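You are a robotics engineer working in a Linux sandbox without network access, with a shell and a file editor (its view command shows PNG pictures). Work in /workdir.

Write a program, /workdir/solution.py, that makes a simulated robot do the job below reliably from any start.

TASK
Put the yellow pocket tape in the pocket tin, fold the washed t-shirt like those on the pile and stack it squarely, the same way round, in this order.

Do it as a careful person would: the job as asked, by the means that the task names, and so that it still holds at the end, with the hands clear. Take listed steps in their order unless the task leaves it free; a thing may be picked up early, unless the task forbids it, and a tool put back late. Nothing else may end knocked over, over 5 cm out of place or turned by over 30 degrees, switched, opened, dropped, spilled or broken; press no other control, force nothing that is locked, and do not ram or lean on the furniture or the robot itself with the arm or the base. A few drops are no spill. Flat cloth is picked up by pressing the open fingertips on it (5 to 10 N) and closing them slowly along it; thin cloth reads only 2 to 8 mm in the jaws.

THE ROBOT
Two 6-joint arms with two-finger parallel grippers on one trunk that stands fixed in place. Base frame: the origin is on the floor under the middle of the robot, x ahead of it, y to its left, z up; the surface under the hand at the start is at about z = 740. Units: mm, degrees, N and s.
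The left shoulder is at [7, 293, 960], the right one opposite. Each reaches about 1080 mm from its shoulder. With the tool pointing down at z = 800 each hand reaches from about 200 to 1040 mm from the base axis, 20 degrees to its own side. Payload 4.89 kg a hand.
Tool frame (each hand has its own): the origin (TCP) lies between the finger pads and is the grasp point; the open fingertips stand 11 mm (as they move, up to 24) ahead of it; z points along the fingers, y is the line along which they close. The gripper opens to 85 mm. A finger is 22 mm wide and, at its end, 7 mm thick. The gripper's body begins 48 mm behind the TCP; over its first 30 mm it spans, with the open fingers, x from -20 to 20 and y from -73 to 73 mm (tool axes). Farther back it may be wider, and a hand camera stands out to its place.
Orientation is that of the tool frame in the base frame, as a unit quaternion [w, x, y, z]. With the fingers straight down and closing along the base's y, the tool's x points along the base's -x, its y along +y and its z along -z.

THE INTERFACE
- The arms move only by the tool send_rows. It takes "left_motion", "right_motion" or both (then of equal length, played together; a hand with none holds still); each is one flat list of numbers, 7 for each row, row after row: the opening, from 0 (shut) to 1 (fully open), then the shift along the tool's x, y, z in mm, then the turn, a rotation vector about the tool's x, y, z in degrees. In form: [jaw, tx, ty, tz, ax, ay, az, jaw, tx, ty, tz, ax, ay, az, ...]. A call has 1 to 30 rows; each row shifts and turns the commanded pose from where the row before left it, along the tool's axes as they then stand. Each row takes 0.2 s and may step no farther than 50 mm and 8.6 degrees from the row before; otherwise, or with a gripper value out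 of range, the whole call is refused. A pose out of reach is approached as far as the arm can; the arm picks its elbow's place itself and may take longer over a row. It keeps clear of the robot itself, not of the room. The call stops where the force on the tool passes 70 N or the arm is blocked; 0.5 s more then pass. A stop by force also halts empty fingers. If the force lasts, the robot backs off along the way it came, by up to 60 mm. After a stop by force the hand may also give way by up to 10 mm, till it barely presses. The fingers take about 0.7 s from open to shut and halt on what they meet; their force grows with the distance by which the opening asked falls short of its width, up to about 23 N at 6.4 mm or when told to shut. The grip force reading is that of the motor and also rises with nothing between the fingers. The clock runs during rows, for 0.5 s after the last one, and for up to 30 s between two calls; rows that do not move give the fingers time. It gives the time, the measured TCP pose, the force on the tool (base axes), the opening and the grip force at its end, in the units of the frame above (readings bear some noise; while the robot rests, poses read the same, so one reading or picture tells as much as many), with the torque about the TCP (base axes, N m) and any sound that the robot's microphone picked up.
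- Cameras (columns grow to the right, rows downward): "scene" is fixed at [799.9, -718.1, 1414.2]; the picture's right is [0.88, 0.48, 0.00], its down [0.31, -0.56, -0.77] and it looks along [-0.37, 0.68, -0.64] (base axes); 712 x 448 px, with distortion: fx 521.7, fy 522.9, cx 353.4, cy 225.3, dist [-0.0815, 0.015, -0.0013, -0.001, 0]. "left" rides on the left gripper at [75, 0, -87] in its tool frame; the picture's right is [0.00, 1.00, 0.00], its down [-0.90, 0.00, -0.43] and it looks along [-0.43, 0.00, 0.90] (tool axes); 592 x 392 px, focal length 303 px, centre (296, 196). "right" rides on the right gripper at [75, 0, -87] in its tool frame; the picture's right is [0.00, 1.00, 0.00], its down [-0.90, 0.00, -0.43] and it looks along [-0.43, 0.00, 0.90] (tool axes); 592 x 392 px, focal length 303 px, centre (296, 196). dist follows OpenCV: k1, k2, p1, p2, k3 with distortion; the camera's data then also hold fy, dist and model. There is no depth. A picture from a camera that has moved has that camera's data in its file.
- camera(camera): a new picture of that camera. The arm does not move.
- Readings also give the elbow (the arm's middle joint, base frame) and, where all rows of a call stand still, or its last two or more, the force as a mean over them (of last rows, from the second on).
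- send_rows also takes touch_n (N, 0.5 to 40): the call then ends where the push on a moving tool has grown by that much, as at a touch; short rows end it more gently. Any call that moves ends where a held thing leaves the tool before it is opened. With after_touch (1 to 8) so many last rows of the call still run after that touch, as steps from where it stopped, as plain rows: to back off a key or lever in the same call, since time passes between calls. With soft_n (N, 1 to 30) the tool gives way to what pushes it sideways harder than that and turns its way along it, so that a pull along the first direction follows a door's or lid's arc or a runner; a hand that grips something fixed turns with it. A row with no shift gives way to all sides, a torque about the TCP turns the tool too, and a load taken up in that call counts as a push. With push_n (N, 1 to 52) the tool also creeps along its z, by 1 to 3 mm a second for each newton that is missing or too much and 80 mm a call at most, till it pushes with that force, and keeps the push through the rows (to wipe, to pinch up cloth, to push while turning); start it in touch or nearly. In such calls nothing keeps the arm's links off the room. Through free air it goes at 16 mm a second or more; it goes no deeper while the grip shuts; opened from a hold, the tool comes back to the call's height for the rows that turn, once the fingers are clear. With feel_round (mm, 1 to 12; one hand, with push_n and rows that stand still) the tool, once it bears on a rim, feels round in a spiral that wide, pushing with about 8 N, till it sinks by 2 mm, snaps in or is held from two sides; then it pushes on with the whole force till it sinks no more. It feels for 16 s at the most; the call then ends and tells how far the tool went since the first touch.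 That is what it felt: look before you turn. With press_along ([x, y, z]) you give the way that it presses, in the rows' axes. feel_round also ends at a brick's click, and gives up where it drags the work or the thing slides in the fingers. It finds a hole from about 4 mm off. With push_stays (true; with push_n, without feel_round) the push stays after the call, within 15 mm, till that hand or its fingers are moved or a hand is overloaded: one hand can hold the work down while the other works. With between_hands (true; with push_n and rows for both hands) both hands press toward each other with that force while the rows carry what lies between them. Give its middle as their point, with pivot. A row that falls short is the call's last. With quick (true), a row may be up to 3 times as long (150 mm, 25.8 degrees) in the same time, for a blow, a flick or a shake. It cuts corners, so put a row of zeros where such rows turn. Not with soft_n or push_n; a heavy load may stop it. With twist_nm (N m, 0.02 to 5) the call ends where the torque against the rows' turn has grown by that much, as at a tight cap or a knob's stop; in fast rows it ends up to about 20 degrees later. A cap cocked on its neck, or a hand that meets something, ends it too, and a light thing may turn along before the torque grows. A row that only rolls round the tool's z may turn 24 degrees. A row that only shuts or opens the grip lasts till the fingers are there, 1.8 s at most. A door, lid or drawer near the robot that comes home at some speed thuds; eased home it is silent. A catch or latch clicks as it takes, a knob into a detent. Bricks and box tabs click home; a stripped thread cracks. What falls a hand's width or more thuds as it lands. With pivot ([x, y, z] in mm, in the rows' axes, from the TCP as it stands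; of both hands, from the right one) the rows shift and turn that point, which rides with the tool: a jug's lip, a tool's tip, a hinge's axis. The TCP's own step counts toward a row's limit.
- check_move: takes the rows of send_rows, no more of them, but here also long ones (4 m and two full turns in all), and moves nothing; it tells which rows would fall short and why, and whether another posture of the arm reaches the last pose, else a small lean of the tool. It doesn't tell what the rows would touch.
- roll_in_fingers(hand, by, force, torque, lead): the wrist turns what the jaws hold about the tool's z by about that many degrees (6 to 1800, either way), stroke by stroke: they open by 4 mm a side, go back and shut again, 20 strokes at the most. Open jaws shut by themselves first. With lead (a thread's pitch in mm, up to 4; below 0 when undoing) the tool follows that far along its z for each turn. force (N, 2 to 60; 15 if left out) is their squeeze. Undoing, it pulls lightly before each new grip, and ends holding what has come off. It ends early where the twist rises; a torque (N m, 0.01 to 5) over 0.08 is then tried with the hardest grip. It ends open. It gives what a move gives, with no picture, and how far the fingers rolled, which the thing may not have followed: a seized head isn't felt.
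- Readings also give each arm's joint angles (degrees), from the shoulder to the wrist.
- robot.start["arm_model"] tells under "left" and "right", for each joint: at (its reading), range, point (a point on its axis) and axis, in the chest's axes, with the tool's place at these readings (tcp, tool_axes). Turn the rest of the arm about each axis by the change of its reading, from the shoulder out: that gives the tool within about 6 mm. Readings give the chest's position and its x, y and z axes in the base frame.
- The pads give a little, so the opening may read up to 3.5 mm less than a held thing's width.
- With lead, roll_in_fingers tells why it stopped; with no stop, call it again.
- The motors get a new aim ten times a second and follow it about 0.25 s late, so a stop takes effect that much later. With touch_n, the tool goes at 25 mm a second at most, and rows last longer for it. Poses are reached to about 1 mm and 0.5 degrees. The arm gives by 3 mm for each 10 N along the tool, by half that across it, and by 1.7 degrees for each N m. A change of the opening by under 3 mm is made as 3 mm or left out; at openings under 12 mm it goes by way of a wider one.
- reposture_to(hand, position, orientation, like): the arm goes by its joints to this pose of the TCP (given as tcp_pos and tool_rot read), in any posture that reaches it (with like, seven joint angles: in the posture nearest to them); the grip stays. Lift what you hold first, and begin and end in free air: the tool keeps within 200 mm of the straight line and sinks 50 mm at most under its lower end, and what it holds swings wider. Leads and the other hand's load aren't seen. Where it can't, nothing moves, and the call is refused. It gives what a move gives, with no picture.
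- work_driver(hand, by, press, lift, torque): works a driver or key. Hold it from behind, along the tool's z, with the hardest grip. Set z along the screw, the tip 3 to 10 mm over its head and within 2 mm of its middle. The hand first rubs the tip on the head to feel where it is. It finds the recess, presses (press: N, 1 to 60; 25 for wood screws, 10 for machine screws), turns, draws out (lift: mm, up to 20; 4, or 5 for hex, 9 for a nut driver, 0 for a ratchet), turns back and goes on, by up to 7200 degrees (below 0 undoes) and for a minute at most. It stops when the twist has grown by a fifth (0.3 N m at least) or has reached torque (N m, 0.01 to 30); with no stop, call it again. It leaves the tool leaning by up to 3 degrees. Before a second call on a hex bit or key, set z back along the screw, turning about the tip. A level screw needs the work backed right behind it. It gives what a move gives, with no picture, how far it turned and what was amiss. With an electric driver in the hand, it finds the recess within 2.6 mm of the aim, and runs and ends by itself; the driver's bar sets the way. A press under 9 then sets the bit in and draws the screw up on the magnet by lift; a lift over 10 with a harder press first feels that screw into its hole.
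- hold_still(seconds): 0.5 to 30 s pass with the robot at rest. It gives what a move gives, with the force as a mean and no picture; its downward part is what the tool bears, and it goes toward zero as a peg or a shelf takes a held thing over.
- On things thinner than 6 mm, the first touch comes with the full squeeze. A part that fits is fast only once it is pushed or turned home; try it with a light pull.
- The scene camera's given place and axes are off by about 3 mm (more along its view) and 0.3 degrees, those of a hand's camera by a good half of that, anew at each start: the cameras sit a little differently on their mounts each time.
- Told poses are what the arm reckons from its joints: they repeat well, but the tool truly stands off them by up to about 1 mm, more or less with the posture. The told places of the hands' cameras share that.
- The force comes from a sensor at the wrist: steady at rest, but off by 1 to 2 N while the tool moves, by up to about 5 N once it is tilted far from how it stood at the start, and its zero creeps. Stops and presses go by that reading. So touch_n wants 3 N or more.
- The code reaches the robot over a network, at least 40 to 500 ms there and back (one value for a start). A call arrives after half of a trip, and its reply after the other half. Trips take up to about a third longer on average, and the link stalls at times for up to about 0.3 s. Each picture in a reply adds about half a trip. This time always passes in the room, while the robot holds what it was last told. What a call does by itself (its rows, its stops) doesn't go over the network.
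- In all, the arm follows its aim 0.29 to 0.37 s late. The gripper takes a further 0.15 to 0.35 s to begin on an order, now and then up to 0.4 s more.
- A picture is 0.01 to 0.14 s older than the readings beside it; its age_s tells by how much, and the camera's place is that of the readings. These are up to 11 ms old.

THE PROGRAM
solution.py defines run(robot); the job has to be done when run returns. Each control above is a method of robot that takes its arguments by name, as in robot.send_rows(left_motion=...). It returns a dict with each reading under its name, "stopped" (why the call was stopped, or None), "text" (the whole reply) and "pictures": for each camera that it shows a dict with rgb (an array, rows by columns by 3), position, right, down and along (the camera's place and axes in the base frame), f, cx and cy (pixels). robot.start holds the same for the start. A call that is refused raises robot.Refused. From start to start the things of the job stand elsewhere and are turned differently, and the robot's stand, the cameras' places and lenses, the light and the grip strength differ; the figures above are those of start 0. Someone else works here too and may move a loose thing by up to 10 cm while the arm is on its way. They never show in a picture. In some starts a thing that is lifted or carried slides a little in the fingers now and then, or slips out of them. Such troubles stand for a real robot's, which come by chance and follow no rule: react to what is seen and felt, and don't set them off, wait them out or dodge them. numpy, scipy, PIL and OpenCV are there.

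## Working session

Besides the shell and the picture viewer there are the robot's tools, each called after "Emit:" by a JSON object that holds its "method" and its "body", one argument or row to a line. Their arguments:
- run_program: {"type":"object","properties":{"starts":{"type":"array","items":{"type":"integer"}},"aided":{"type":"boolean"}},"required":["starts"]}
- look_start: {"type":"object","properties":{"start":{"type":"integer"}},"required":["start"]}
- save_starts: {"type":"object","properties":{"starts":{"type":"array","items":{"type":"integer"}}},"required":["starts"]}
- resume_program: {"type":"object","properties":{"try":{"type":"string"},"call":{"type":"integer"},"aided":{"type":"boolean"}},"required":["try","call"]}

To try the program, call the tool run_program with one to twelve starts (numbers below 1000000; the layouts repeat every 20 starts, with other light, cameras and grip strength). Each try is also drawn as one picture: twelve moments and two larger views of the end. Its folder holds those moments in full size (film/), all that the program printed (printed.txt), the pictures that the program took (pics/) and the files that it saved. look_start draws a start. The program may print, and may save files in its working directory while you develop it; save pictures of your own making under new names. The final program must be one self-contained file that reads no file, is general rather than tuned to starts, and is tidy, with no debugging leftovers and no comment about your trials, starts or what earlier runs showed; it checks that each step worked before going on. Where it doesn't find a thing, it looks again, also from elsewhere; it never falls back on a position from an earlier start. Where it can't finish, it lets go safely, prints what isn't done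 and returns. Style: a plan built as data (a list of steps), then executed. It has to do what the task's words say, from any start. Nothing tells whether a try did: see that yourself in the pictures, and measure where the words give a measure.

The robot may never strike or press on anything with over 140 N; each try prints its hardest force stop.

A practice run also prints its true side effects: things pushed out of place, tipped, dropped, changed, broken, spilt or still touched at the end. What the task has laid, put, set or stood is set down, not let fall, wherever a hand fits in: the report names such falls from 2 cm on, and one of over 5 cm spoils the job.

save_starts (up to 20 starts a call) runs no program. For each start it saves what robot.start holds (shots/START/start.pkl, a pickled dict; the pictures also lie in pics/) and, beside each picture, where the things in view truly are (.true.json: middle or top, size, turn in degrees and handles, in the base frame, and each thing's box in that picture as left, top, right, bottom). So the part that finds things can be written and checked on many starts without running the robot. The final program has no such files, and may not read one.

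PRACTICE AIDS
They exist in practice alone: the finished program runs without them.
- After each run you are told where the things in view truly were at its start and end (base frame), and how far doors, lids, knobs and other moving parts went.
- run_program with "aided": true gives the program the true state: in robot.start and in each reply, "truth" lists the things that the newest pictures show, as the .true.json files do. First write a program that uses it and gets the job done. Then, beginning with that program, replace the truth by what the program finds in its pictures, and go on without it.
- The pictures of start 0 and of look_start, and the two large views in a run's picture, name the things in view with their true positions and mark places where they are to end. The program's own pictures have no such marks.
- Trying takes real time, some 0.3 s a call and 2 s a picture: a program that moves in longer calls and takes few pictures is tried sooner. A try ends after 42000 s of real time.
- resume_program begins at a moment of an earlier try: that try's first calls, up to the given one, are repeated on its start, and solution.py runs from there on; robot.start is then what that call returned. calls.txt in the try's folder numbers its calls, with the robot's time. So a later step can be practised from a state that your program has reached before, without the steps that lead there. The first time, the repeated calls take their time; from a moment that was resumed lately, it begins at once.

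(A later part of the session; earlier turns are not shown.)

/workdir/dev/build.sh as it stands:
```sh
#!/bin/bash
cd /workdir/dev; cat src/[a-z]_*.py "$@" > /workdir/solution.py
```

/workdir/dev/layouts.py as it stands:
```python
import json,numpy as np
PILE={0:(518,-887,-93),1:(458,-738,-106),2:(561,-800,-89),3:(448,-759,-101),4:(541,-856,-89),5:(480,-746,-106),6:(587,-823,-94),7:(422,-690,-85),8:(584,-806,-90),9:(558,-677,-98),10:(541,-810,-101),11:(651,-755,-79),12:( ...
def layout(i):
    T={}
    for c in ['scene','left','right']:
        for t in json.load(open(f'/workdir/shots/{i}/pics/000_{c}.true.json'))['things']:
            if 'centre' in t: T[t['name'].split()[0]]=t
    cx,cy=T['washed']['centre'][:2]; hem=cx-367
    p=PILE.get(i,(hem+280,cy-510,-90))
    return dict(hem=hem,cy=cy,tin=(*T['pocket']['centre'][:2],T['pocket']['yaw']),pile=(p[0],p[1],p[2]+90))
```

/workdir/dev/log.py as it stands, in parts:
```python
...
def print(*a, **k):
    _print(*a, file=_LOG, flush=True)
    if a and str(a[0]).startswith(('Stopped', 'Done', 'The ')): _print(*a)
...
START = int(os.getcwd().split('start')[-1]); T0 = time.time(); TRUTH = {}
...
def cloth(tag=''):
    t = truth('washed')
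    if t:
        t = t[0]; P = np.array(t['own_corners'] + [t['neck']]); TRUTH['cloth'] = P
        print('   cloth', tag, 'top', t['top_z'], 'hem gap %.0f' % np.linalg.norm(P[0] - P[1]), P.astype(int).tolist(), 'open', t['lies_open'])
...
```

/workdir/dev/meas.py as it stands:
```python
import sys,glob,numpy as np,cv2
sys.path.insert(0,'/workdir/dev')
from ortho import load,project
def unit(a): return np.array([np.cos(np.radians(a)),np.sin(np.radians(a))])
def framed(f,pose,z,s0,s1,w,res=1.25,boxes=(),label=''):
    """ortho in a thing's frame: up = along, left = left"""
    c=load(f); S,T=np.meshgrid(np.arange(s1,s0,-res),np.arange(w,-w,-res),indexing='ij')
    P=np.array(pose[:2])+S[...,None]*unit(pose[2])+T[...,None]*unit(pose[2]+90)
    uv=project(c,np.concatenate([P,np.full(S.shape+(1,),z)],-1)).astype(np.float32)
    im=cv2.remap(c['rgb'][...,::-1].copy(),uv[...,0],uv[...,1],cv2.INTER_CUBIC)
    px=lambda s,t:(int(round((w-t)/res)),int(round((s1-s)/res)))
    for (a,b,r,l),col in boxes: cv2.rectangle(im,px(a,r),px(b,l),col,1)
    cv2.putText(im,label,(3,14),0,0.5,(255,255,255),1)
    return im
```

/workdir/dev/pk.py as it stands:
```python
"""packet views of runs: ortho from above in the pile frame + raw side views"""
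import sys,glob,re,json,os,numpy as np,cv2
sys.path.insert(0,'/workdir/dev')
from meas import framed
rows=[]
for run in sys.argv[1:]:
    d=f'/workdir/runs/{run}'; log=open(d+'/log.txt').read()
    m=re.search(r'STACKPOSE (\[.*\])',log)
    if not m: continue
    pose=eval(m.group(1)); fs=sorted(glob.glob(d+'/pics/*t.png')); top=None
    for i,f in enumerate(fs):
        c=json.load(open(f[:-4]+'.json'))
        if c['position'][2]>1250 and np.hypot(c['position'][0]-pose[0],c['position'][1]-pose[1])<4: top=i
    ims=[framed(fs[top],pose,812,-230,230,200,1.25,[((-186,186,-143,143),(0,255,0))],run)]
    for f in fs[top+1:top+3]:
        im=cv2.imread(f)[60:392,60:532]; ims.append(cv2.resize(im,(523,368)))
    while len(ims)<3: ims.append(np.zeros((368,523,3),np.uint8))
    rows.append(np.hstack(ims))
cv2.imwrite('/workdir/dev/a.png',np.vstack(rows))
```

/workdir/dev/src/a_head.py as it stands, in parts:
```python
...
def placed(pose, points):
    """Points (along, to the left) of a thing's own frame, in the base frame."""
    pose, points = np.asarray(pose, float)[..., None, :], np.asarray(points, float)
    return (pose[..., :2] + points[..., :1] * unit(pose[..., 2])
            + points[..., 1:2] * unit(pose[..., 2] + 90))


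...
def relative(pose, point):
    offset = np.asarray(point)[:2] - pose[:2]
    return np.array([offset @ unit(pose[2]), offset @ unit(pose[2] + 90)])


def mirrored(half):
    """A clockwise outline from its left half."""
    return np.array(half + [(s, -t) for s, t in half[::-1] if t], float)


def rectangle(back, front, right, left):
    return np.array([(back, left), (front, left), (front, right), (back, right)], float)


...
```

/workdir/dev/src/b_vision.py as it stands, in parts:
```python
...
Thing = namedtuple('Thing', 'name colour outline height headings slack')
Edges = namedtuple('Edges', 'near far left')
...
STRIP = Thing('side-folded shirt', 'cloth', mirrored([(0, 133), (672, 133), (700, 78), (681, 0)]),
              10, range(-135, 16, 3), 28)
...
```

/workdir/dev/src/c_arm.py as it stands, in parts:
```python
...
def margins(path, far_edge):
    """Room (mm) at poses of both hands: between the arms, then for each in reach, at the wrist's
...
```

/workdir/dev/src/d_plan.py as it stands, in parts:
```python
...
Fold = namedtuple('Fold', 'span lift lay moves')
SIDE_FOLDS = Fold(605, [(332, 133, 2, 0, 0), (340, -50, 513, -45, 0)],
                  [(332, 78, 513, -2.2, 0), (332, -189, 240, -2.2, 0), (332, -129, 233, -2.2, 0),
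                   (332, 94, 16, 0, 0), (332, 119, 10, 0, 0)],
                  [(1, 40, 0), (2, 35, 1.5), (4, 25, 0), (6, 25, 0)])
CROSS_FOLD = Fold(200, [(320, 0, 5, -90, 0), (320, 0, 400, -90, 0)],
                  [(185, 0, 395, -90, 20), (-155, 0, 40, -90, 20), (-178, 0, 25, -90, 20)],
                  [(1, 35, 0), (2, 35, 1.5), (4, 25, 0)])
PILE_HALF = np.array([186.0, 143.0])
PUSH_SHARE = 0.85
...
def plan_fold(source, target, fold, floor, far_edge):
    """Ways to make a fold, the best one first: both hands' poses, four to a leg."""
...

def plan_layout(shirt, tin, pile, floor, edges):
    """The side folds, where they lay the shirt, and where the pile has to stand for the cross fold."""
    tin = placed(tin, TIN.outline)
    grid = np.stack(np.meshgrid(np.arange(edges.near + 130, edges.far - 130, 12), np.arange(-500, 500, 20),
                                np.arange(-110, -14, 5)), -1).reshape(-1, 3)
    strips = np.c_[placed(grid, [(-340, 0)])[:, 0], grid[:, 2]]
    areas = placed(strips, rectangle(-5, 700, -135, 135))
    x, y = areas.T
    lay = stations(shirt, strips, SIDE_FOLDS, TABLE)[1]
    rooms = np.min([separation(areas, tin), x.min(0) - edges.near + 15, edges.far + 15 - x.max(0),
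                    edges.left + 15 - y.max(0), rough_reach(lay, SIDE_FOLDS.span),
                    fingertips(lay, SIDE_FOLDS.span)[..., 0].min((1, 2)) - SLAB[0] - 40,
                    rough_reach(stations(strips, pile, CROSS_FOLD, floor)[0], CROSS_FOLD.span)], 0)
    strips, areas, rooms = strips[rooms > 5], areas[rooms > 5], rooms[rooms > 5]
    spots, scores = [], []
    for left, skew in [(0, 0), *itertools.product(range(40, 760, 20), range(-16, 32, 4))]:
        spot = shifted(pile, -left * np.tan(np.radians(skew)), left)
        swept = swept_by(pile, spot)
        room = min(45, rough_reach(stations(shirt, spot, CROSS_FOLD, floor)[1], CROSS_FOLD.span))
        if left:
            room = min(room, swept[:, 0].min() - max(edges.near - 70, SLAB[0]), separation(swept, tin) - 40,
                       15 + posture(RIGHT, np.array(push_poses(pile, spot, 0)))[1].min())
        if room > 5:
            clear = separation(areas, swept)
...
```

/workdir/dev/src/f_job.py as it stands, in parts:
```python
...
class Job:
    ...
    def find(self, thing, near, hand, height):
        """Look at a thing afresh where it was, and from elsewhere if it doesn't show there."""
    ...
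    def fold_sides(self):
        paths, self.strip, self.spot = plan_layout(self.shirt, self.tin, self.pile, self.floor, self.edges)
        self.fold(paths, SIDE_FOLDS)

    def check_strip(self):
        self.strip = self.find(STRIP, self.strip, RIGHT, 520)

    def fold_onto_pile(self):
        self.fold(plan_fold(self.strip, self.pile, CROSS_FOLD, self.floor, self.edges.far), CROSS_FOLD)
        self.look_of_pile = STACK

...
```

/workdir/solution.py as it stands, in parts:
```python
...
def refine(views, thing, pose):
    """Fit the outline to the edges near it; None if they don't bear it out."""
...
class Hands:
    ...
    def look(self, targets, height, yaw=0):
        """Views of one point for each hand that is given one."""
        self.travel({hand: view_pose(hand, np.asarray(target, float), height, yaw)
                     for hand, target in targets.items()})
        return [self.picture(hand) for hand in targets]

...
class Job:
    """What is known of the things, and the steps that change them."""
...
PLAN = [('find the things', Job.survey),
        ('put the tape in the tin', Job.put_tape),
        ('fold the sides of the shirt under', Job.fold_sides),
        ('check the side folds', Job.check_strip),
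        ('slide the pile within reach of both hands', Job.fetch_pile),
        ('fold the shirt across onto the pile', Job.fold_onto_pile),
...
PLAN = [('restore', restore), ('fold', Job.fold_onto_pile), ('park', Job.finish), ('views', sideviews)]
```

```bash
cd /workdir/dev; cp -r src src_J; python - <<'EOF'
def sub(f,a,b):
    s=open(f).read(); assert s.count(a)==1,(f,a,s.count(a)); open(f,'w').write(s.replace(a,b))
d='src/d_plan.py'
s=open(d).read(); i=s.index('def plan_layout')
head,tail=s[:i],s[i:]
tail=tail.replace('SIDE_FOLDS','FIRST_FOLD').replace('CROSS_FOLD','SECOND_FOLD')
tail=tail.replace("np.arange(-110, -14, 5)","MIDWAY_HEADINGS").replace("placed(grid, [(-340, 0)])","placed(grid, [-MIDWAY_AREA.mean(0)])").replace("rectangle(-5, 700, -135, 135)","MIDWAY_AREA").replace("range(40, 760, 20)","range(40, 860, 20)")
head=head.replace("PILE_HALF =","FIRST_FOLD, SECOND_FOLD, MIDWAY = SIDE_FOLDS, CROSS_FOLD, STRIP\nMIDWAY_AREA, MIDWAY_HEADINGS = rectangle(-5, 700, -135, 135), np.arange(-110, -14, 5)\nPILE_HALF =")
open(d,'w').write(head+tail)
f='src/f_job.py'
s=open(f).read().replace('SIDE_FOLDS','FIRST_FOLD').replace('CROSS_FOLD','SECOND_FOLD').replace('find(STRIP','find(MIDWAY'); open(f,'w').write(s)
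EOF
cat > optC.py <<'EOF'
def option_c(sf=330, t=133, r=133, side=1, turn=0):
    dL, dR = 150 - t, 148 - r
    first = Fold(430, [(sf, 0, 2, -90, 0), (sf, 0, 405, -90, 0)], [(695, 0, 380, -90, 10), (sf + 25, 0, 35, -90, 10), (sf + 5, 0, 12, -90, 10)], [(1, 35, 0), (2, 35, 1.5), (4, 25, 0)])
    mid = sf + 169; m = mid - 700 + 181
    second = Fold(268, [(mid, side * t, 4, turn, 0), (mid, side * (t - 100), 530 - dL, turn, 0)],
        [(m, side * n, z, turn, 0) for n, z in ((48 + 2 * dR, 530 - dL), (-204 + dR, 272 - dL - dR), (-144 + dR, 265 - dL - dR), (111 - dL, 24), (136 - dL, 18))], [(1, 40, 0), (2, 35, 1.5), (4, 25, 0), (6, 25, 0)])
    area = mirrored([(sf - 3, 249), (395, 296), (530, 381), (660, 249), (700, 78)])
    thing = Thing('half-folded shirt', 'cloth', mirrored([(sf + 2, 249), (412, 249), (395, 296), (530, 381), (650, 249), (670, 143), (700, 78), (681, 0)]), 6, range(-180, 180, 3), 28)
    return first, second, thing, area, np.arange(-120, 121, 8)
EOF
cat > test_planC.py <<'EOF'
import sys,pickle,time
exec(''.join(open(f'/workdir/dev/src/{f}.py').read() for f in ('a_head','b_vision','c_arm','d_plan'))+open('optC.py').read())
from layouts import layout
np.set_printoptions(linewidth=200,suppress=True)
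FIRST_FOLD,SECOND_FOLD,MIDWAY,MIDWAY_AREA,MIDWAY_HEADINGS=option_c()
for k in map(int,sys.argv[1:]):
    L=layout(k); t0=time.time()
    shirt=np.array([L['hem'],L['cy'],0.]); pile=np.array(L['pile'],float); far=L['hem']+757
    try: sides,strip,spot=plan_layout(shirt,np.array(L['tin'],float),pile,800,Edges(L['hem']-35,far,L['cy']+735))
    except (Trouble,ValueError) as e: print(k,L['hem'],L['cy'],'none',flush=True); continue
    cross=plan_fold(strip,spot,SECOND_FOLD,800,far)[0]; r=relative(pile,spot)
    print(k,L['hem'],L['cy'],'half',np.round(placed(strip,[(515,0)])[0]),strip[2],'left %.0f skew %.0f'%(r[1],np.degrees(np.arctan2(-r[0],r[1]))),'spot',np.round(spot),'min',[round(margins(P,far).min()) for P in (sides[0],cross)],'t %.0f'%(time.time()-t0),flush=True)
EOF
export OMP_NUM_THREADS=1 OPENBLAS_NUM_THREADS=1; (timeout 560 python test_planC.py 0 1 2 3 4 5 6 7 8 9 > o0.txt 2>&1 &  timeout 560 python test_planC.py 10 11 12 13 14 15 16 17 18 19 > o1.txt 2>&1; wait); cat o0.txt o1.txt
```

```text
0 238.0 -340.0 none
1 238.0 -190.0 half [598. -93.] -96.0 left 280 skew 8 spot [ 497. -458.  -16.] min [24, 25] t 38
2 288.0 -240.0 half [647. -53.] -88.0 left 400 skew 4 spot [ 526. -401.    1.] min [25, 25] t 20
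3 238.0 -190.0 half [700.   5.] -48.0 left 320 skew -4 spot [ 531. -449.  -11.] min [25, 24] t 52
4 338.0 -290.0 half [ 870. -261.] 8.0 left 480 skew 12 spot [ 431. -378.    1.] min [25, 19] t 93
5 238.0 -190.0 half [599. -93.] -104.0 left 280 skew 16 spot [ 480. -455.  -16.] min [25, 24] t 38
6 288.0 -240.0 half [ 856. -121.] 8.0 left 500 skew 24 spot [ 400. -309.   -4.] min [25, 19] t 59
7 238.0 -190.0 half [782. -61.] 8.0 left 420 skew 0 spot [ 385. -272.    5.] min [25, 23] t 55
8 338.0 -290.0 half [ 894. -181.] 8.0 left 460 skew 16 spot [ 452. -346.    0.] min [25, 12] t 48
9 338.0 -140.0 half [706. -33.] -64.0 left 240 skew 12 spot [ 541. -432.   -8.] min [25, 25] t 32
10 288.0 -240.0 half [646. -33.] -80.0 left 380 skew 12 spot [ 534. -422.  -11.] min [25, 23] t 26
11 388.0 -190.0 none
12 288.0 -290.0 half [ 832. -141.] 8.0 left 460 skew 4 spot [ 425. -348.    3.] min [25, 20] t 34
13 338.0 -140.0 half [671. -53.] -72.0 left 180 skew 8 spot [ 495. -427.   -3.] min [25, 25] t 92
14 338.0 -240.0 half [ 870. -141.] 8.0 left 440 skew 4 spot [ 455. -350.    4.] min [25, 16] t 94
15 288.0 -140.0 half [645.  47.] -72.0 left 280 skew 0 spot [ 465. -371.    6.] min [25, 25] t 15
16 338.0 -190.0 half [683. -13.] -72.0 left 280 skew 12 spot [ 503. -413.   -6.] min [25, 25] t 36
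17 338.0 -340.0 none
18 338.0 -190.0 half [ 870. -142.] 16.0 left 380 skew 20 spot [ 465. -397.    1.] min [25, 14] t 48
19 288.0 -240.0 half [ 844. -161.] 8.0 left 500 skew -0 spot [ 427. -360.   21.] min [25, 18] t 32
```

```bash
cd /workdir/dev; sed -i 's/    dL, dR = 150 - t, 148 - r/    dL, dR = 150 - t + 9, 148 - r/' optC.py; cat optC.py - > x5.py <<'EOF'
DEV_PICS = 1
def wide(job):
    global PINCH_OPENING, PINCH_FORCE
    PINCH_OPENING, PINCH_FORCE = .7, 8
if START in (2, 14, 16):
    FIRST_FOLD, SECOND_FOLD, MIDWAY, MIDWAY_AREA, MIDWAY_HEADINGS = option_c(t=137, r=137)
    def check(job):
        middle = placed(job.strip, [(515, 0)])[0]
        views = job.hands.look({RIGHT: middle}, 560, job.strip[2]) + job.hands.look({RIGHT: middle}, 560, job.strip[2] + 90)
        pose = refine(views, MIDWAY, job.strip); print('   HALF planned', job.strip, 'seen', pose); cloth()
        if pose is not None: job.strip = pose
    PLAN[3] = ('check', check)
else:
    span = {1: 135, 6: 150, 4: 135}[START]
    SECOND_FOLD = CROSS_FOLD._replace(span=span, lay=[(185, 0, 386, -90, 10), (-143, 0, 40, -90, 10), (-166, 0, 25, -90, 10)])
PLAN.insert(4, ('wide', wide))
PLAN.insert(-2, ('park', Job.finish))
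PLAN.insert(-2, ('views', sideviews))
EOF
./build.sh log.py x5.py; python -c "
import ast;ast.parse(open('/workdir/solution.py').read())"
```

```text
(no output)
```

Emit:
{"method": "run_program", "body": {
  "starts": [1,2,4,6,14,16],
  "aided": true
}}

```text
start 1: the program ran to its end; ended at 220 s after 77 calls; force stops 0; side effects: none; picture: runs/018_start1/film.png
truly, at the start (base frame, mm): yellow pocket tape middle [288.0, 157.0, 753.0], turned -133.0 degrees; pocket tin top [535.0, 206.0, 743.0], turned -91.0 degrees; washed orange crew t-shirt middle [605.0, -190.0, 742.0], its own corners (two of the hem, then the upper outer ends) [[238.0, 59.0, 742.0], [238.0, -439.0, 742.0], [787.0, -552.0, 741.0], [787.0, 172.0, 741.0]], the middle of its top edge [918.0, -190.0, 742.0], 100% lying open; pocket tin middle [535.0, 206.0, 754.0], turned -1.0 degrees
truly, at the end (base frame, mm): yellow pocket tape middle [536.0, 209.0, 757.0], turned 179.0 degrees; pocket tin top [535.0, 206.0, 743.0], turned -91.0 degrees; washed orange crew t-shirt middle [438.0, -733.0, 812.0], its own corners (two of the hem, then the upper outer ends) [[574.0, -715.0, 806.0], [538.0, -839.0, 804.0], [544.0, -753.0, 803.0], [517.0, -796.0, 813.0]], the middle of its top edge [612.0, -797.0, 800.0], 29% lying open; folded orange crew t-shirt middle [458.0, -728.0, 789.0], turned -105.0 degrees; folded orange crew t-shirt middle [465.0, -734.0, 769.0], turned -104.0 degrees; folded orange crew t-shirt middle [469.0, -735.0, 749.0], turned -105.0 degrees; pocket tin middle [535.0, 206.0, 754.0], turned -1.0 degrees
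Done.

start 2: the program ran to its end; ended at 242 s after 79 calls; force stops 0; side effects: none; picture: runs/018_start2/film.png
truly, at the start (base frame, mm): yellow pocket tape middle [413.0, 112.0, 753.0], turned -76.0 degrees; pocket tin top [571.0, 213.0, 743.0], turned -98.0 degrees; washed orange crew t-shirt middle [655.0, -240.0, 742.0], its own corners (two of the hem, then the upper outer ends) [[288.0, 9.0, 742.0], [288.0, -489.0, 742.0], [837.0, -602.0, 741.0], [837.0, 122.0, 741.0]], the middle of its top edge [968.0, -240.0, 742.0], 100% lying open; pocket tin middle [571.0, 213.0, 754.0], turned -8.0 degrees
truly, at the end (base frame, mm): yellow pocket tape middle [571.0, 212.0, 757.0], turned -7.0 degrees; pocket tin top [571.0, 213.0, 743.0], turned -98.0 degrees; washed orange crew t-shirt middle [535.0, -805.0, 811.0], its own corners (two of the hem, then the upper outer ends) [[654.0, -754.0, 801.0], [670.0, -848.0, 800.0], [576.0, -769.0, 800.0], [598.0, -853.0, 811.0]], the middle of its top edge [717.0, -796.0, 800.0], 29% lying open; folded orange crew t-shirt middle [556.0, -794.0, 789.0], turned -89.0 degrees; folded orange crew t-shirt middle [565.0, -794.0, 769.0], turned -88.0 degrees; pocket tin middle [571.0, 213.0, 754.0], turned -8.0 degrees
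Done.

start 4: the program ran to its end; ended at 219 s after 77 calls; force stops 0; side effects: none; picture: runs/018_start4/film.png
truly, at the start (base frame, mm): yellow pocket tape middle [400.0, 119.0, 753.0], turned 66.0 degrees; pocket tin top [659.0, 160.0, 743.0], turned -73.0 degrees; washed orange crew t-shirt middle [705.0, -290.0, 742.0], its own corners (two of the hem, then the upper outer ends) [[338.0, -41.0, 742.0], [338.0, -539.0, 742.0], [888.0, -652.0, 741.0], [887.0, 72.0, 741.0]], the middle of its top edge [1019.0, -290.0, 742.0], 100% lying open; pocket tin middle [659.0, 160.0, 754.0], turned 17.0 degrees
truly, at the end (base frame, mm): yellow pocket tape middle [658.0, 164.0, 757.0], turned 17.0 degrees; pocket tin top [659.0, 160.0, 743.0], turned -73.0 degrees; washed orange crew t-shirt middle [510.0, -851.0, 815.0], its own corners (two of the hem, then the upper outer ends) [[622.0, -789.0, 804.0], [595.0, -883.0, 804.0], [598.0, -855.0, 800.0], [622.0, -877.0, 810.0]], the middle of its top edge [709.0, -833.0, 800.0], 30% lying open; folded orange crew t-shirt middle [533.0, -846.0, 789.0], turned -89.0 degrees; folded orange crew t-shirt middle [542.0, -848.0, 769.0], turned -88.0 degrees; folded orange crew t-shirt middle [547.0, -850.0, 749.0], turned -89.0 degrees; pocket tin middle [659.0, 160.0, 754.0], turned 17.0 degrees
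Done.

start 6: the program ran to its end; ended at 218 s after 78 calls; force stops 0; side effects: none; picture: runs/018_start6/film.png
truly, at the start (base frame, mm): yellow pocket tape middle [337.0, 211.0, 753.0], turned 11.0 degrees; pocket tin top [566.0, 151.0, 743.0], turned -115.0 degrees; washed orange crew t-shirt middle [655.0, -240.0, 742.0], its own corners (two of the hem, then the upper outer ends) [[288.0, 9.0, 742.0], [288.0, -489.0, 742.0], [837.0, -602.0, 741.0], [837.0, 122.0, 741.0]], the middle of its top edge [968.0, -240.0, 742.0], 100% lying open; pocket tin middle [566.0, 151.0, 754.0], turned -25.0 degrees
truly, at the end (base frame, mm): yellow pocket tape middle [565.0, 150.0, 757.0], turned 64.0 degrees; pocket tin top [566.0, 151.0, 743.0], turned -115.0 degrees; washed orange crew t-shirt middle [540.0, -822.0, 814.0], its own corners (two of the hem, then the upper outer ends) [[662.0, -774.0, 804.0], [645.0, -944.0, 802.0], [637.0, -880.0, 803.0], [632.0, -855.0, 818.0]], the middle of its top edge [719.0, -838.0, 801.0], 28% lying open; folded orange crew t-shirt middle [571.0, -813.0, 789.0], turned -95.0 degrees; folded orange crew t-shirt middle [581.0, -821.0, 769.0], turned -94.0 degrees; folded orange crew t-shirt middle [586.0, -823.0, 749.0], turned -96.0 degrees; pocket tin middle [566.0, 151.0, 754.0], turned -25.0 degrees
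Done.

start 14: the program ran to its end; ended at 229 s after 79 calls; force stops 0; side effects: none; picture: runs/018_start14/film.png
truly, at the start (base frame, mm): yellow pocket tape middle [480.0, 58.0, 753.0], turned -176.0 degrees; pocket tin top [663.0, 204.0, 743.0], turned -120.0 degrees; washed orange crew t-shirt middle [705.0, -240.0, 742.0], its own corners (two of the hem, then the upper outer ends) [[338.0, 9.0, 742.0], [338.0, -489.0, 742.0], [888.0, -602.0, 741.0], [887.0, 122.0, 741.0]], the middle of its top edge [1019.0, -240.0, 742.0], 100% lying open; pocket tin middle [663.0, 204.0, 754.0], turned -30.0 degrees
truly, at the end (base frame, mm): yellow pocket tape middle [661.0, 202.0, 757.0], turned -120.0 degrees; pocket tin top [663.0, 204.0, 743.0], turned -120.0 degrees; washed orange crew t-shirt middle [501.0, -787.0, 810.0], its own corners (two of the hem, then the upper outer ends) [[643.0, -721.0, 800.0], [645.0, -813.0, 800.0], [540.0, -740.0, 800.0], [572.0, -830.0, 808.0]], the middle of its top edge [680.0, -763.0, 800.0], 29% lying open; folded orange crew t-shirt middle [513.0, -779.0, 789.0], turned -84.0 degrees; pocket tin middle [663.0, 204.0, 754.0], turned -30.0 degrees
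Done.

start 16: the program ran to its end; ended at 228 s after 79 calls; force stops 0; side effects: none; picture: runs/018_start16/film.png
truly, at the start (base frame, mm): yellow pocket tape middle [402.0, 119.0, 753.0], turned -151.0 degrees; pocket tin top [558.0, 258.0, 743.0], turned -96.0 degrees; washed orange crew t-shirt middle [705.0, -190.0, 742.0], its own corners (two of the hem, then the upper outer ends) [[338.0, 59.0, 742.0], [338.0, -439.0, 742.0], [887.0, -552.0, 741.0], [887.0, 172.0, 741.0]], the middle of its top edge [1018.0, -190.0, 742.0], 100% lying open; pocket tin middle [558.0, 258.0, 754.0], turned -6.0 degrees
truly, at the end (base frame, mm): yellow pocket tape middle [561.0, 253.0, 757.0], turned -96.0 degrees; pocket tin top [558.0, 258.0, 743.0], turned -96.0 degrees; washed orange crew t-shirt middle [505.0, -689.0, 810.0], its own corners (two of the hem, then the upper outer ends) [[657.0, -656.0, 800.0], [631.0, -745.0, 800.0], [557.0, -656.0, 800.0], [556.0, -749.0, 811.0]], the middle of its top edge [690.0, -696.0, 800.0], 30% lying open; folded orange crew t-shirt middle [523.0, -686.0, 789.0], turned -95.0 degrees; folded orange crew t-shirt middle [532.0, -696.0, 769.0], turned -94.0 degrees; folded orange crew t-shirt middle [538.0, -699.0, 749.0], turned -96.0 degrees; pocket tin middle [558.0, 258.0, 754.0], turned -6.0 degrees
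Done.
```

```bash
cd /workdir/dev; ls; ls src; wc -l src/*; ls ../runs | tail -20; python pk.py 018_start2 018_start14 018_start16 | tail -20
```

```text
a.png
bound.pkl
build.sh
e1.py
e2.py
e3.py
e4.py
e5.py
e6.py
e7.py
gen.py
geo.py
kin.py
layouts.py
lib.py
log.py
m_left.png
m_right.png
m_scene.png
meas.py
mk.sh
mock.py
mont.py
o0.txt
o1.txt
opt.py
optC.py
ortho.py
p0.pkl
p1.pkl
pk.py
plan.py
show.py
src
src_J
st013.py
t.py
t2.py
t3.py
t4.py
t5.py
test_plan.py
test_planC.py
test_vis.py
views.py
x1.py
x2.py
x3.py
x4.py
x5.py
a_head.py
b_vision.py
c_arm.py
d_plan.py
e_hands.py
f_job.py
   96 src/a_head.py
  148 src/b_vision.py
  109 src/c_arm.py
  154 src/d_plan.py
  147 src/e_hands.py
  196 src/f_job.py
  850 total
012_start1
012_start2
012_start3
012_start4
013_start1
013_start14
013_start16
013_start2
013_start4
013_start6
014_start1
015_start14
016_start1
017_start14
018_start1
018_start14
018_start16
018_start2
018_start4
018_start6
```

View /workdir/dev/a.png

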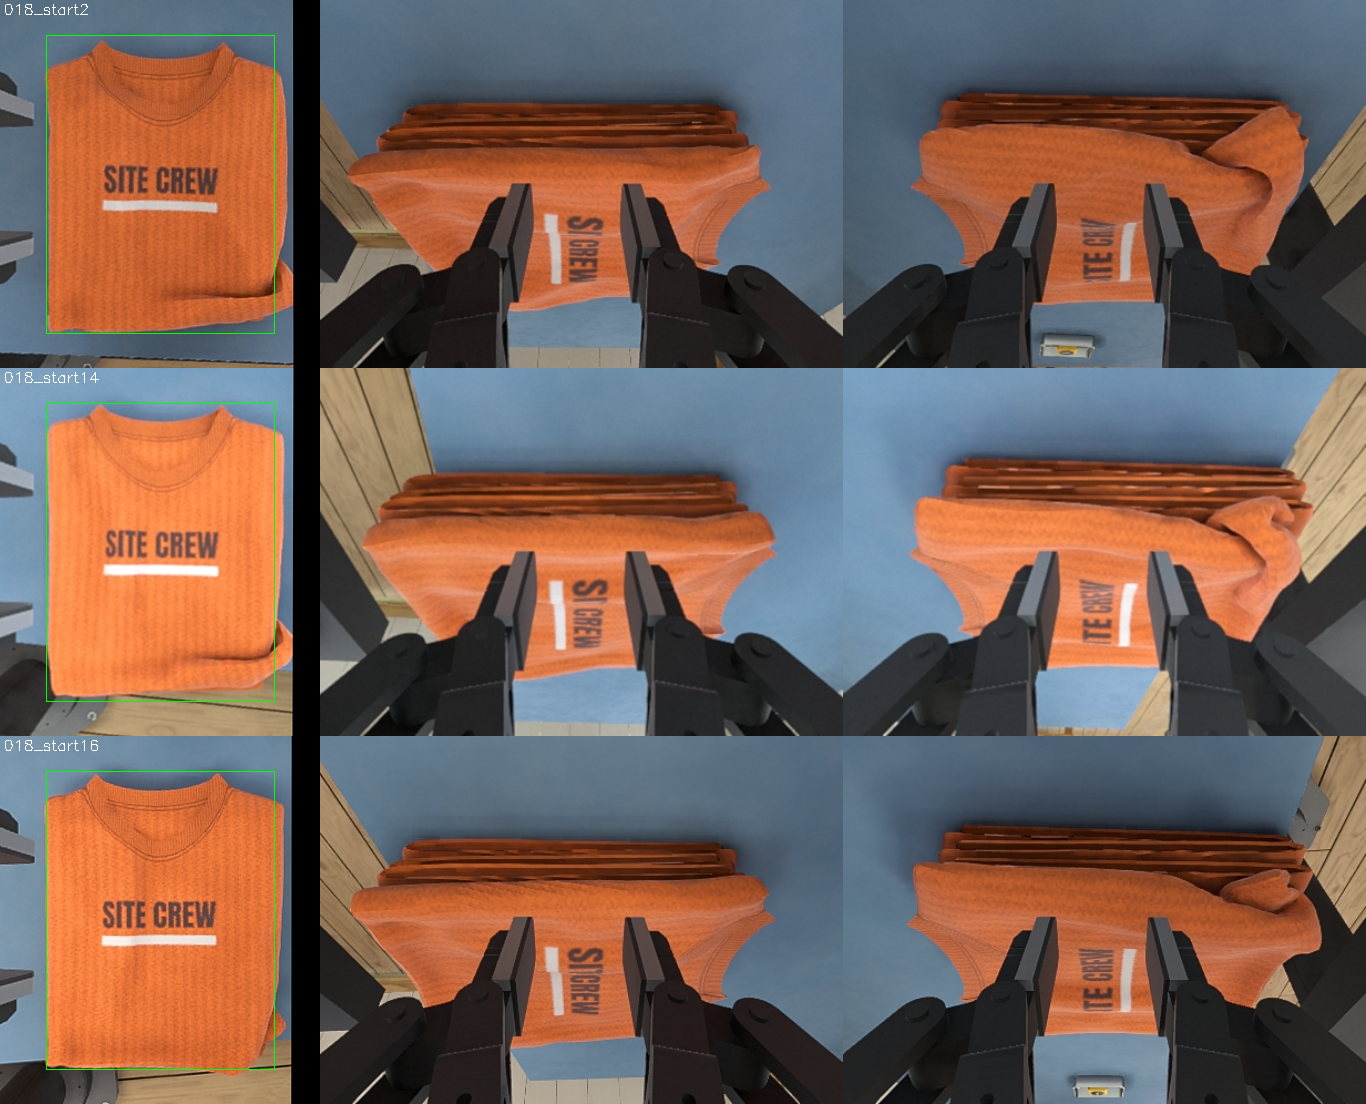

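```bash
cd /workdir/dev; cat src/a_head.py src/b_vision.py src/c_arm.py
```

```text
"""Put the pocket tape in the tin, then fold the t-shirt and stack it on the pile.

The shirt lies face up, so every fold goes under: both hands pinch the fold line,
lift until the cloth hangs and lay it down again.  One hold makes both side folds,
a second one the cross fold, straight onto the pile.  That takes both hands, so a
pile beyond the left hand's reach is slid nearer first and slid back afterwards.

Units are mm and degrees in the base frame.  A thing's pose is (x, y, heading); a
hand's pose is (x, y, z of the shut fingertips, yaw, lean toward x, lean toward y).
"""
import functools
import itertools
from collections import namedtuple

import cv2
import numpy as np
from scipy.optimize import least_squares
from scipy.spatial import ConvexHull
from scipy.spatial.transform import Rotation

BOTH = LEFT, RIGHT = 0, 1
NAMES = ('left', 'right')
TABLE = 740.0                       # height of the work top
CRUISE = TABLE + 120                # fingertips clear everything on it
STROKE = 85.0                       # of the jaws
TIP = 24.0                          # shut fingertips ahead of the TCP
UP = np.array([0.0, 0.0, 1.0])


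class Trouble(Exception):
    """A step did not work out."""


# ---------------------------------------------------------------- plane geometry

def unit(angle):
    angle = np.radians(angle)
    return np.stack([np.cos(angle), np.sin(angle)], -1)


def wrap(angle, period=360):
    return (angle + period / 2) % period - period / 2


def placed(pose, points):
    """Points (along, to the left) of a thing's own frame, in the base frame."""
    pose, points = np.asarray(pose, float)[..., None, :], np.asarray(points, float)
    return (pose[..., :2] + points[..., :1] * unit(pose[..., 2])
            + points[..., 1:2] * unit(pose[..., 2] + 90))


def shifted(pose, along, left):
    return np.r_[placed(pose, [(along, left)])[0], pose[2]]


def above(poses, height):
    return poses + height * np.eye(6)[2]


def relative(pose, point):
    offset = np.asarray(point)[:2] - pose[:2]
    return np.array([offset @ unit(pose[2]), offset @ unit(pose[2] + 90)])


def mirrored(half):
    """A clockwise outline from its left half."""
    return np.array(half + [(s, -t) for s, t in half[::-1] if t], float)


def rectangle(back, front, right, left):
    return np.array([(back, left), (front, left), (front, right), (back, right)], float)


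def separation(first, second):
    """Room between clockwise convex polygons; negative where they overlap."""
    rooms = []
    for own, other in ((first, second), (second, first)):
        edges = np.roll(own, -1, -2) - own
        normals = edges[..., ::-1] * [-1, 1] / np.linalg.norm(edges, axis=-1, keepdims=True)
        depth = other @ normals.swapaxes(-1, -2) - (own * normals).sum(-1)[..., None, :]
        rooms.append(depth.min(-2).max(-1))
    return np.maximum(*rooms)


def between(keys, at):
    """Rows of keys, interpolated at fractional row numbers."""
    keys = np.asarray(keys, float)
    index = np.minimum(np.asarray(at).astype(int), len(keys) - 2)
    part = (at - index).reshape((-1,) + (1,) * (keys.ndim - 1))
    return keys[index] * (1 - part) + keys[index + 1] * part


def finer(keys, parts):
    return between(keys, np.linspace(0, len(keys) - 1, parts * (len(keys) - 1) + 1))


# ---------------------------------------------------------------- seeing

Thing = namedtuple('Thing', 'name colour outline height headings slack')
Edges = namedtuple('Edges', 'near far left')
AHEAD = range(-45, 46, 3)
TAPE = Thing('tape', 'yellow', rectangle(-26, 26, -26, 26), 22, range(-40, 50, 10), 5)
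TIN = Thing('tin', 'metal', rectangle(-65, 65, -50, 50), 28, range(-90, 90, 6), 5)
SHIRT = Thing('shirt', 'cloth', mirrored([(0, 249), (412, 249), (395, 296), (530, 381), (645, 215),
                                          (670, 143), (700, 78), (681, 0)]), 2, AHEAD, 6)
STRIP = Thing('side-folded shirt', 'cloth', mirrored([(0, 133), (672, 133), (700, 78), (681, 0)]),
              10, range(-135, 16, 3), 28)
LAYER = 20                          # thickness of a folded shirt
PILE = Thing('pile', 'cloth', mirrored([(-180, 137), (144, 141), (160, 84), (177, 71), (163, 0)]),
             3 * LAYER - 8, AHEAD, 12)
STACK = PILE._replace(name='stack', height=3 * LAYER + 5, slack=28)

CELL = 5.0                          # the map of the work top
MAP_ORIGIN = np.array([100.0, -1350.0])
MAP = MAP_ORIGIN + CELL * np.stack(np.mgrid[:240, :440], -1)


def filled(mask):
    out = np.zeros(mask.shape, np.uint8)
    for contour in cv2.findContours(np.uint8(mask), cv2.RETR_EXTERNAL, cv2.CHAIN_APPROX_SIMPLE)[0]:
        cv2.fillConvexPoly(out, cv2.convexHull(contour), 1)
    return out > 0


def opened(mask, size):
    return cv2.morphologyEx(np.uint8(mask), cv2.MORPH_OPEN, np.ones((size, size), np.uint8)) > 0


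class View:
    """A hand camera's picture as maps per colour: 1 it is, -1 it is not, 0 hidden."""

    def __init__(self, picture):
        self.eye = np.array(picture['position'], float)
        self.axes = np.array([picture[k] for k in ('right', 'down', 'along')], float)
        self.focal = picture['f']
        self.centre = np.array([picture['cx'], picture['cy']]) - 0.5
        rgb = cv2.GaussianBlur(np.float32(picture['rgb']) / 255, (0, 0), 0.7)
        hue, saturation, value = cv2.split(cv2.cvtColor(rgb, cv2.COLOR_RGB2HSV))
        cloth = (hue < 33) & (saturation > 0.5) & (value > 0.27)
        top = (hue > 180) & (hue < 240) & (saturation > 0.12) & (value > 0.17)
        yellow = opened((hue > 35) & (hue < 70) & (saturation > 0.4) & (value > 0.3), 2)
        labels = cv2.connectedComponents(np.uint8(opened(~cloth & ~top, 5)))[1]
        border = np.r_[labels[0], labels[-1], labels[:, 0], labels[:, -1]]
        hidden = np.isin(labels, border[border > 0])
        yellow, metal = filled(yellow), filled((labels > 0) & ~hidden)
        self.maps = {'cloth': np.float32(cloth) - top,
                     'top': np.float32(top),
                     'yellow': np.float32(yellow) - (~yellow & ~hidden),
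                     'metal': np.float32(metal) - (~metal & ~hidden)}

    def sample(self, colour, points, z):
        z = np.broadcast_to(z, points.shape[:-1])[..., None]
        ray = (np.concatenate([points, z], -1) - self.eye) @ self.axes.T
        pixels = np.float32(self.centre + self.focal * ray[..., :2] / np.maximum(ray[..., 2:], 1))
        return cv2.remap(self.maps[colour], pixels[..., 0], pixels[..., 1], cv2.INTER_LINEAR)


def mosaic(views, colour, z):
    layers = np.array([view.sample(colour, MAP, z) for view in views])
    return np.float32(layers.sum(0) / np.maximum(np.abs(layers).sum(0), 1))


def rim_points(outline):
    """Points spaced along an outline, clear of its corners, and their outward normals."""
    spacing = np.ptp(outline[:, 1]) / 14
    points, normals = [], []
    for start, end in zip(outline, np.roll(outline, -1, 0)):
        length = np.linalg.norm(end - start)
        way = (end - start) / length
        for along in np.linspace(8, length - 8, max(2, int(length / spacing))):
            points.append(start + along * way)
            normals.append((-way[1], way[0]))
    return np.array(points), np.array(normals)


def edge_offsets(views, thing, pose, reach):
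    """How far outside each rim point the pictures show the edge: nan hidden, inf missing."""
    points, normals = rim_points(thing.outline)
    points, normals = placed(pose, points), placed((0, 0, pose[2]), normals)
    steps = np.arange(-reach - 8, reach + 8.5)
    lines = points[:, None] + steps[:, None] * normals[:, None]
    total, weight, missing = np.zeros((3, len(points)))
    for view in views:
        facing = ((view.eye[:2] - points) * normals).sum(1) > 0
        z = TABLE + np.where(facing, min(8, thing.height / 4), thing.height)
        values = view.sample(thing.colour, lines, z[:, None])
        inner = values.cumsum(1)
        near_best = inner > inner.max(1, keepdims=True) - 0.5
        edge = (near_best * (steps + 0.5)).sum(1) / near_best.sum(1)
        depth = edge[:, None] - steps
        inside, outside = ((values * band).sum(1) / np.maximum(band.sum(1), 1)
                           for band in (np.abs(depth - 6) < 3, np.abs(depth + 6) < 3))
        clear = (inside > 0.5) & (outside < -0.5)
        trust = clear * np.where(facing & (thing.height > 15), 0.1, 1)
        total, weight = total + trust * edge, weight + trust
        missing += np.abs(values.mean(1)) > 0.85
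    return np.where(weight > 0, total / np.maximum(weight, 1e-9), np.where(missing, np.inf, np.nan))


def refine(views, thing, pose):
    """Fit the outline to the edges near it; None if they don't bear it out."""
    points, normals = rim_points(thing.outline)
    size = np.abs(points).max()
    turn = (points[:, 0] * normals[:, 1] - points[:, 1] * normals[:, 0]) / size
    effect = np.c_[normals, turn]
    for reach in (14, 10, 6, 6):
        offsets = edge_offsets(views, thing, pose, thing.slack + reach)
        seen = np.isfinite(offsets)
        if seen.mean() < 0.35 or np.linalg.svd(effect[seen], compute_uv=False)[-1] < 0.5:
            return None
        change = least_squares(lambda c: effect[seen] @ c - offsets[seen], np.zeros(3),
                               loss='soft_l1', f_scale=thing.slack / 2).x
        pose = shifted(pose, *change[:2]) + [0, 0, np.degrees(change[2] / size)]
    return pose if (np.abs(offsets[~np.isnan(offsets)]) < thing.slack).mean() > 0.75 else None


def locate(views, thing, near=None):
    """Search the map for the thing's outline and fit it; None if it isn't in these views."""
    plan = mosaic(views, thing.colour, TABLE + thing.height * 0.7)
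    half = int(np.linalg.norm(thing.outline, axis=1).max() / CELL) + 6
    band = np.ones((7, 7), np.uint8)
    best = (-np.inf, None)
    for heading in thing.headings:
        shape = np.zeros((2 * half + 1,) * 2, np.uint8)
        corners = half + placed((0, 0, heading), thing.outline)[:, ::-1] / CELL
        cv2.fillPoly(shape, [np.int32(np.round(corners))], 1)
        stamp = 2 * np.float32(shape) - cv2.erode(shape, band) - cv2.dilate(shape, band)
        score = cv2.filter2D(plan, -1, stamp, borderType=cv2.BORDER_CONSTANT) / np.abs(stamp).sum()
        if near is not None:
            score -= np.linalg.norm(MAP + placed((0, 0, heading), [thing.outline.mean(0)]) - near, axis=-1) > 200
        if score.max() > best[0]:
            best = score.max(), np.r_[MAP[np.unravel_index(score.argmax(), score.shape)], heading]
    return refine(views, thing, best[1])


def table_edges(views):
    """How far the work top shows toward the robot, away from it and to the left."""
    shown = opened(mosaic(views, 'top', TABLE) > 0.5, 5) | (mosaic(views, 'cloth', TABLE) > 0.9)
    labels = cv2.connectedComponents(np.uint8(opened(shown, 5)))[1]
    table = labels == np.bincount(labels[labels > 0], minlength=1).argmax()
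    x, y = MAP[table.sum(1) * CELL > 250, 0, 0], MAP[0, table.sum(0) * CELL > 250, 1]
    return Edges(x.min(), x.max(), y.max()) if len(x) and len(y) else None


# ---------------------------------------------------------------- the arms

SHOULDERS = np.array([(60, 420, 960), (60, -420, 960)], float)
UPPER_ARM, FOREARM, WRIST_ASIDE, WRIST_BACK, HAND = 425, 392, 134, 100, 242
LINK_RADII = np.array([78, 66, 55, 64, 30, 26, 34, 38, 41, 15, 10.0])
SLAB = np.array([160, 555, 797])              # the arms' mounting: its front, sides and top
FINGERS_DOWN = Rotation.from_quat([0, 1, 0, 0])
CAMERA = np.array([75, 0, -87 - TIP])         # from the fingertips, tool axes
PARKED = np.array([(450, 330, 1000, 0, 0, 0), (450, -680, 1000, 0, 0, 0)], float)


def leaning(lean):
    return Rotation.from_rotvec(np.stack([lean[..., 1], -lean[..., 0], 0 * lean[..., 0]], -1), degrees=True)


def tool_frame(pose):
    """TCP and orientation of hand poses."""
    turn = leaning(pose[..., 4:]) * Rotation.from_rotvec(pose[..., 3:4] * UP, degrees=True) * FINGERS_DOWN
    return pose[..., :3] - turn.apply(TIP * UP), turn


def hand_pose(tcp, turn, near_yaw):
    along = turn.apply(UP)
    aside = np.linalg.norm(along[:2])
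    lean = along[:2] * np.degrees(np.arctan2(aside, -along[2])) / max(aside, 1e-9)
    ahead = (leaning(lean).inv() * turn).apply([-1, 0, 0])
    yaw = near_yaw + wrap(np.degrees(np.arctan2(ahead[1], ahead[0])) - near_yaw)
    return np.r_[tcp + TIP * along, yaw, lean]


def bearing(hand, point):
    offset = point[..., :2] - SHOULDERS[hand, :2]
    return np.degrees(np.arctan2(offset[..., 1], offset[..., 0]))


def posture(hand, poses):
    """The links as segments, the reach to spare and the last joint's angle for hand poses."""
    tcp, turn = tool_frame(poses)
    mirror = np.array([1, 1 if hand == RIGHT else -1, 1])
    tcp = (tcp - SHOULDERS[hand]) * mirror
    x, y, z = (turn.apply(axis) * mirror for axis in np.eye(3))
    wrist = tcp - HAND * z
    radius = np.hypot(wrist[:, 0], wrist[:, 1])
    swing = np.degrees(np.arctan2(wrist[:, 1], wrist[:, 0]) - np.arcsin(np.minimum(1, WRIST_ASIDE / radius)))
    out = np.c_[unit(swing), 0 * swing]
    side = np.cross(UP, out)
    last = np.cross(z, side)
    last /= np.linalg.norm(last, axis=1, keepdims=True)
    end = wrist - WRIST_BACK * last
    span = np.hypot((end * out).sum(1), end[:, 2])
    bend = np.clip((UPPER_ARM ** 2 + span ** 2 - FOREARM ** 2) / (2 * UPPER_ARM * span), -1, 1)
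    rise = (np.arctan2(end[:, 2], (end * out).sum(1)) + np.arccos(bend))[:, None]
    elbow = UPPER_ARM * (np.cos(rise) * out + np.sin(rise) * UP)
    links = [(0 * out - 100 * UP, 0 * out + 20 * UP), (38 * side, 168 * side),
             (141 * side, elbow + 141 * side), (elbow + 27 * side, elbow + 193 * side),
             (elbow + 7 * side, end - 124 * side), (end - 141 * side, end - 7 * side),
             (end - 31 * last, wrist + 9 * last), (wrist - 33 * z, tcp - 87 * z),
             (tcp - 40 * z - 40 * y, tcp - 40 * z + 40 * y), (tcp - 60 * z, tcp + 15 * z),
             (tcp - 100 * z - 68 * x, tcp - 88 * z + 94 * x)]
    twist = np.degrees(np.arctan2((np.cross(x, last) * z).sum(1), -(last * x).sum(1)))
    upright = swing - mirror[1] * poses[:, 3]
    spare = np.min([UPPER_ARM + FOREARM - span, span - 150, radius - 170], 0)
    return ((np.array(links) * mirror + SHOULDERS[hand]).transpose(2, 0, 1, 3), spare,
            upright + wrap(twist - upright))


def link_points(links):
    return links[:, :, None, 0] + np.linspace(0, 1, 9)[:, None] * np.diff(links, axis=2)


def link_gap(first, second):
    """The least room between the outer links of one arm and the inner links of another."""
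    way = np.diff(second, axis=2)[:, None, None, :, 0]
    offset = link_points(first)[:, :, :, None] - second[:, None, None, :, 0]
    part = np.clip((offset * way).sum(-1) / (way * way).sum(-1), 0, 1)
    distance = np.linalg.norm(offset - part[..., None] * way, axis=-1).min(2)
    return (distance - LINK_RADII[-first.shape[1]:, None] - LINK_RADII[:second.shape[1]]).min((1, 2))


def slab_gap(links):
    outside = np.linalg.norm(np.maximum(0, np.abs(link_points(links)) - SLAB), axis=-1)
    return (outside.min(2) - LINK_RADII[-links.shape[1]:]).min(1)


def margins(path, far_edge):
    """Room (mm) at poses of both hands: between the arms, then for each in reach, at the wrist's
    end, to the wall, to its own shoulder and to the slab."""
    arms = [posture(hand, path[:, hand]) for hand in BOTH]
    rooms = [link_gap(arms[LEFT][0], arms[RIGHT][0]) - 15]
    for links, spare, twist in arms:
        rooms += [spare, 3 * (172 - np.abs(twist)),
                  far_edge + 75 - (links[..., 0] + LINK_RADII[:, None]).max((1, 2)),
                  link_gap(links[:, 6:], links[:, :3]) - 22, slab_gap(links[:, 8:]) + 5]
    return np.stack(rooms, 1)


def view_pose(hand, target, height, yaw):
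    """A reachable pose that shows the target clear of the fingers, from as near above as can be."""
    inward = -unit(bearing(hand, target))
    yaw = bearing(hand, target) + wrap(yaw - bearing(hand, target), 180)
    for back in range(0, 700, 20):
        lean = -inward * np.degrees(np.arctan2(back, height)) - 12 * unit(yaw)
        pose = np.r_[target[:2] + back * inward, TABLE + height, yaw, lean]
        pose[:3] -= tool_frame(pose)[1].apply(CAMERA)
        if posture(hand, pose[None])[1][0] > 20:
            return pose
    raise Trouble('there is no place to look from')
```

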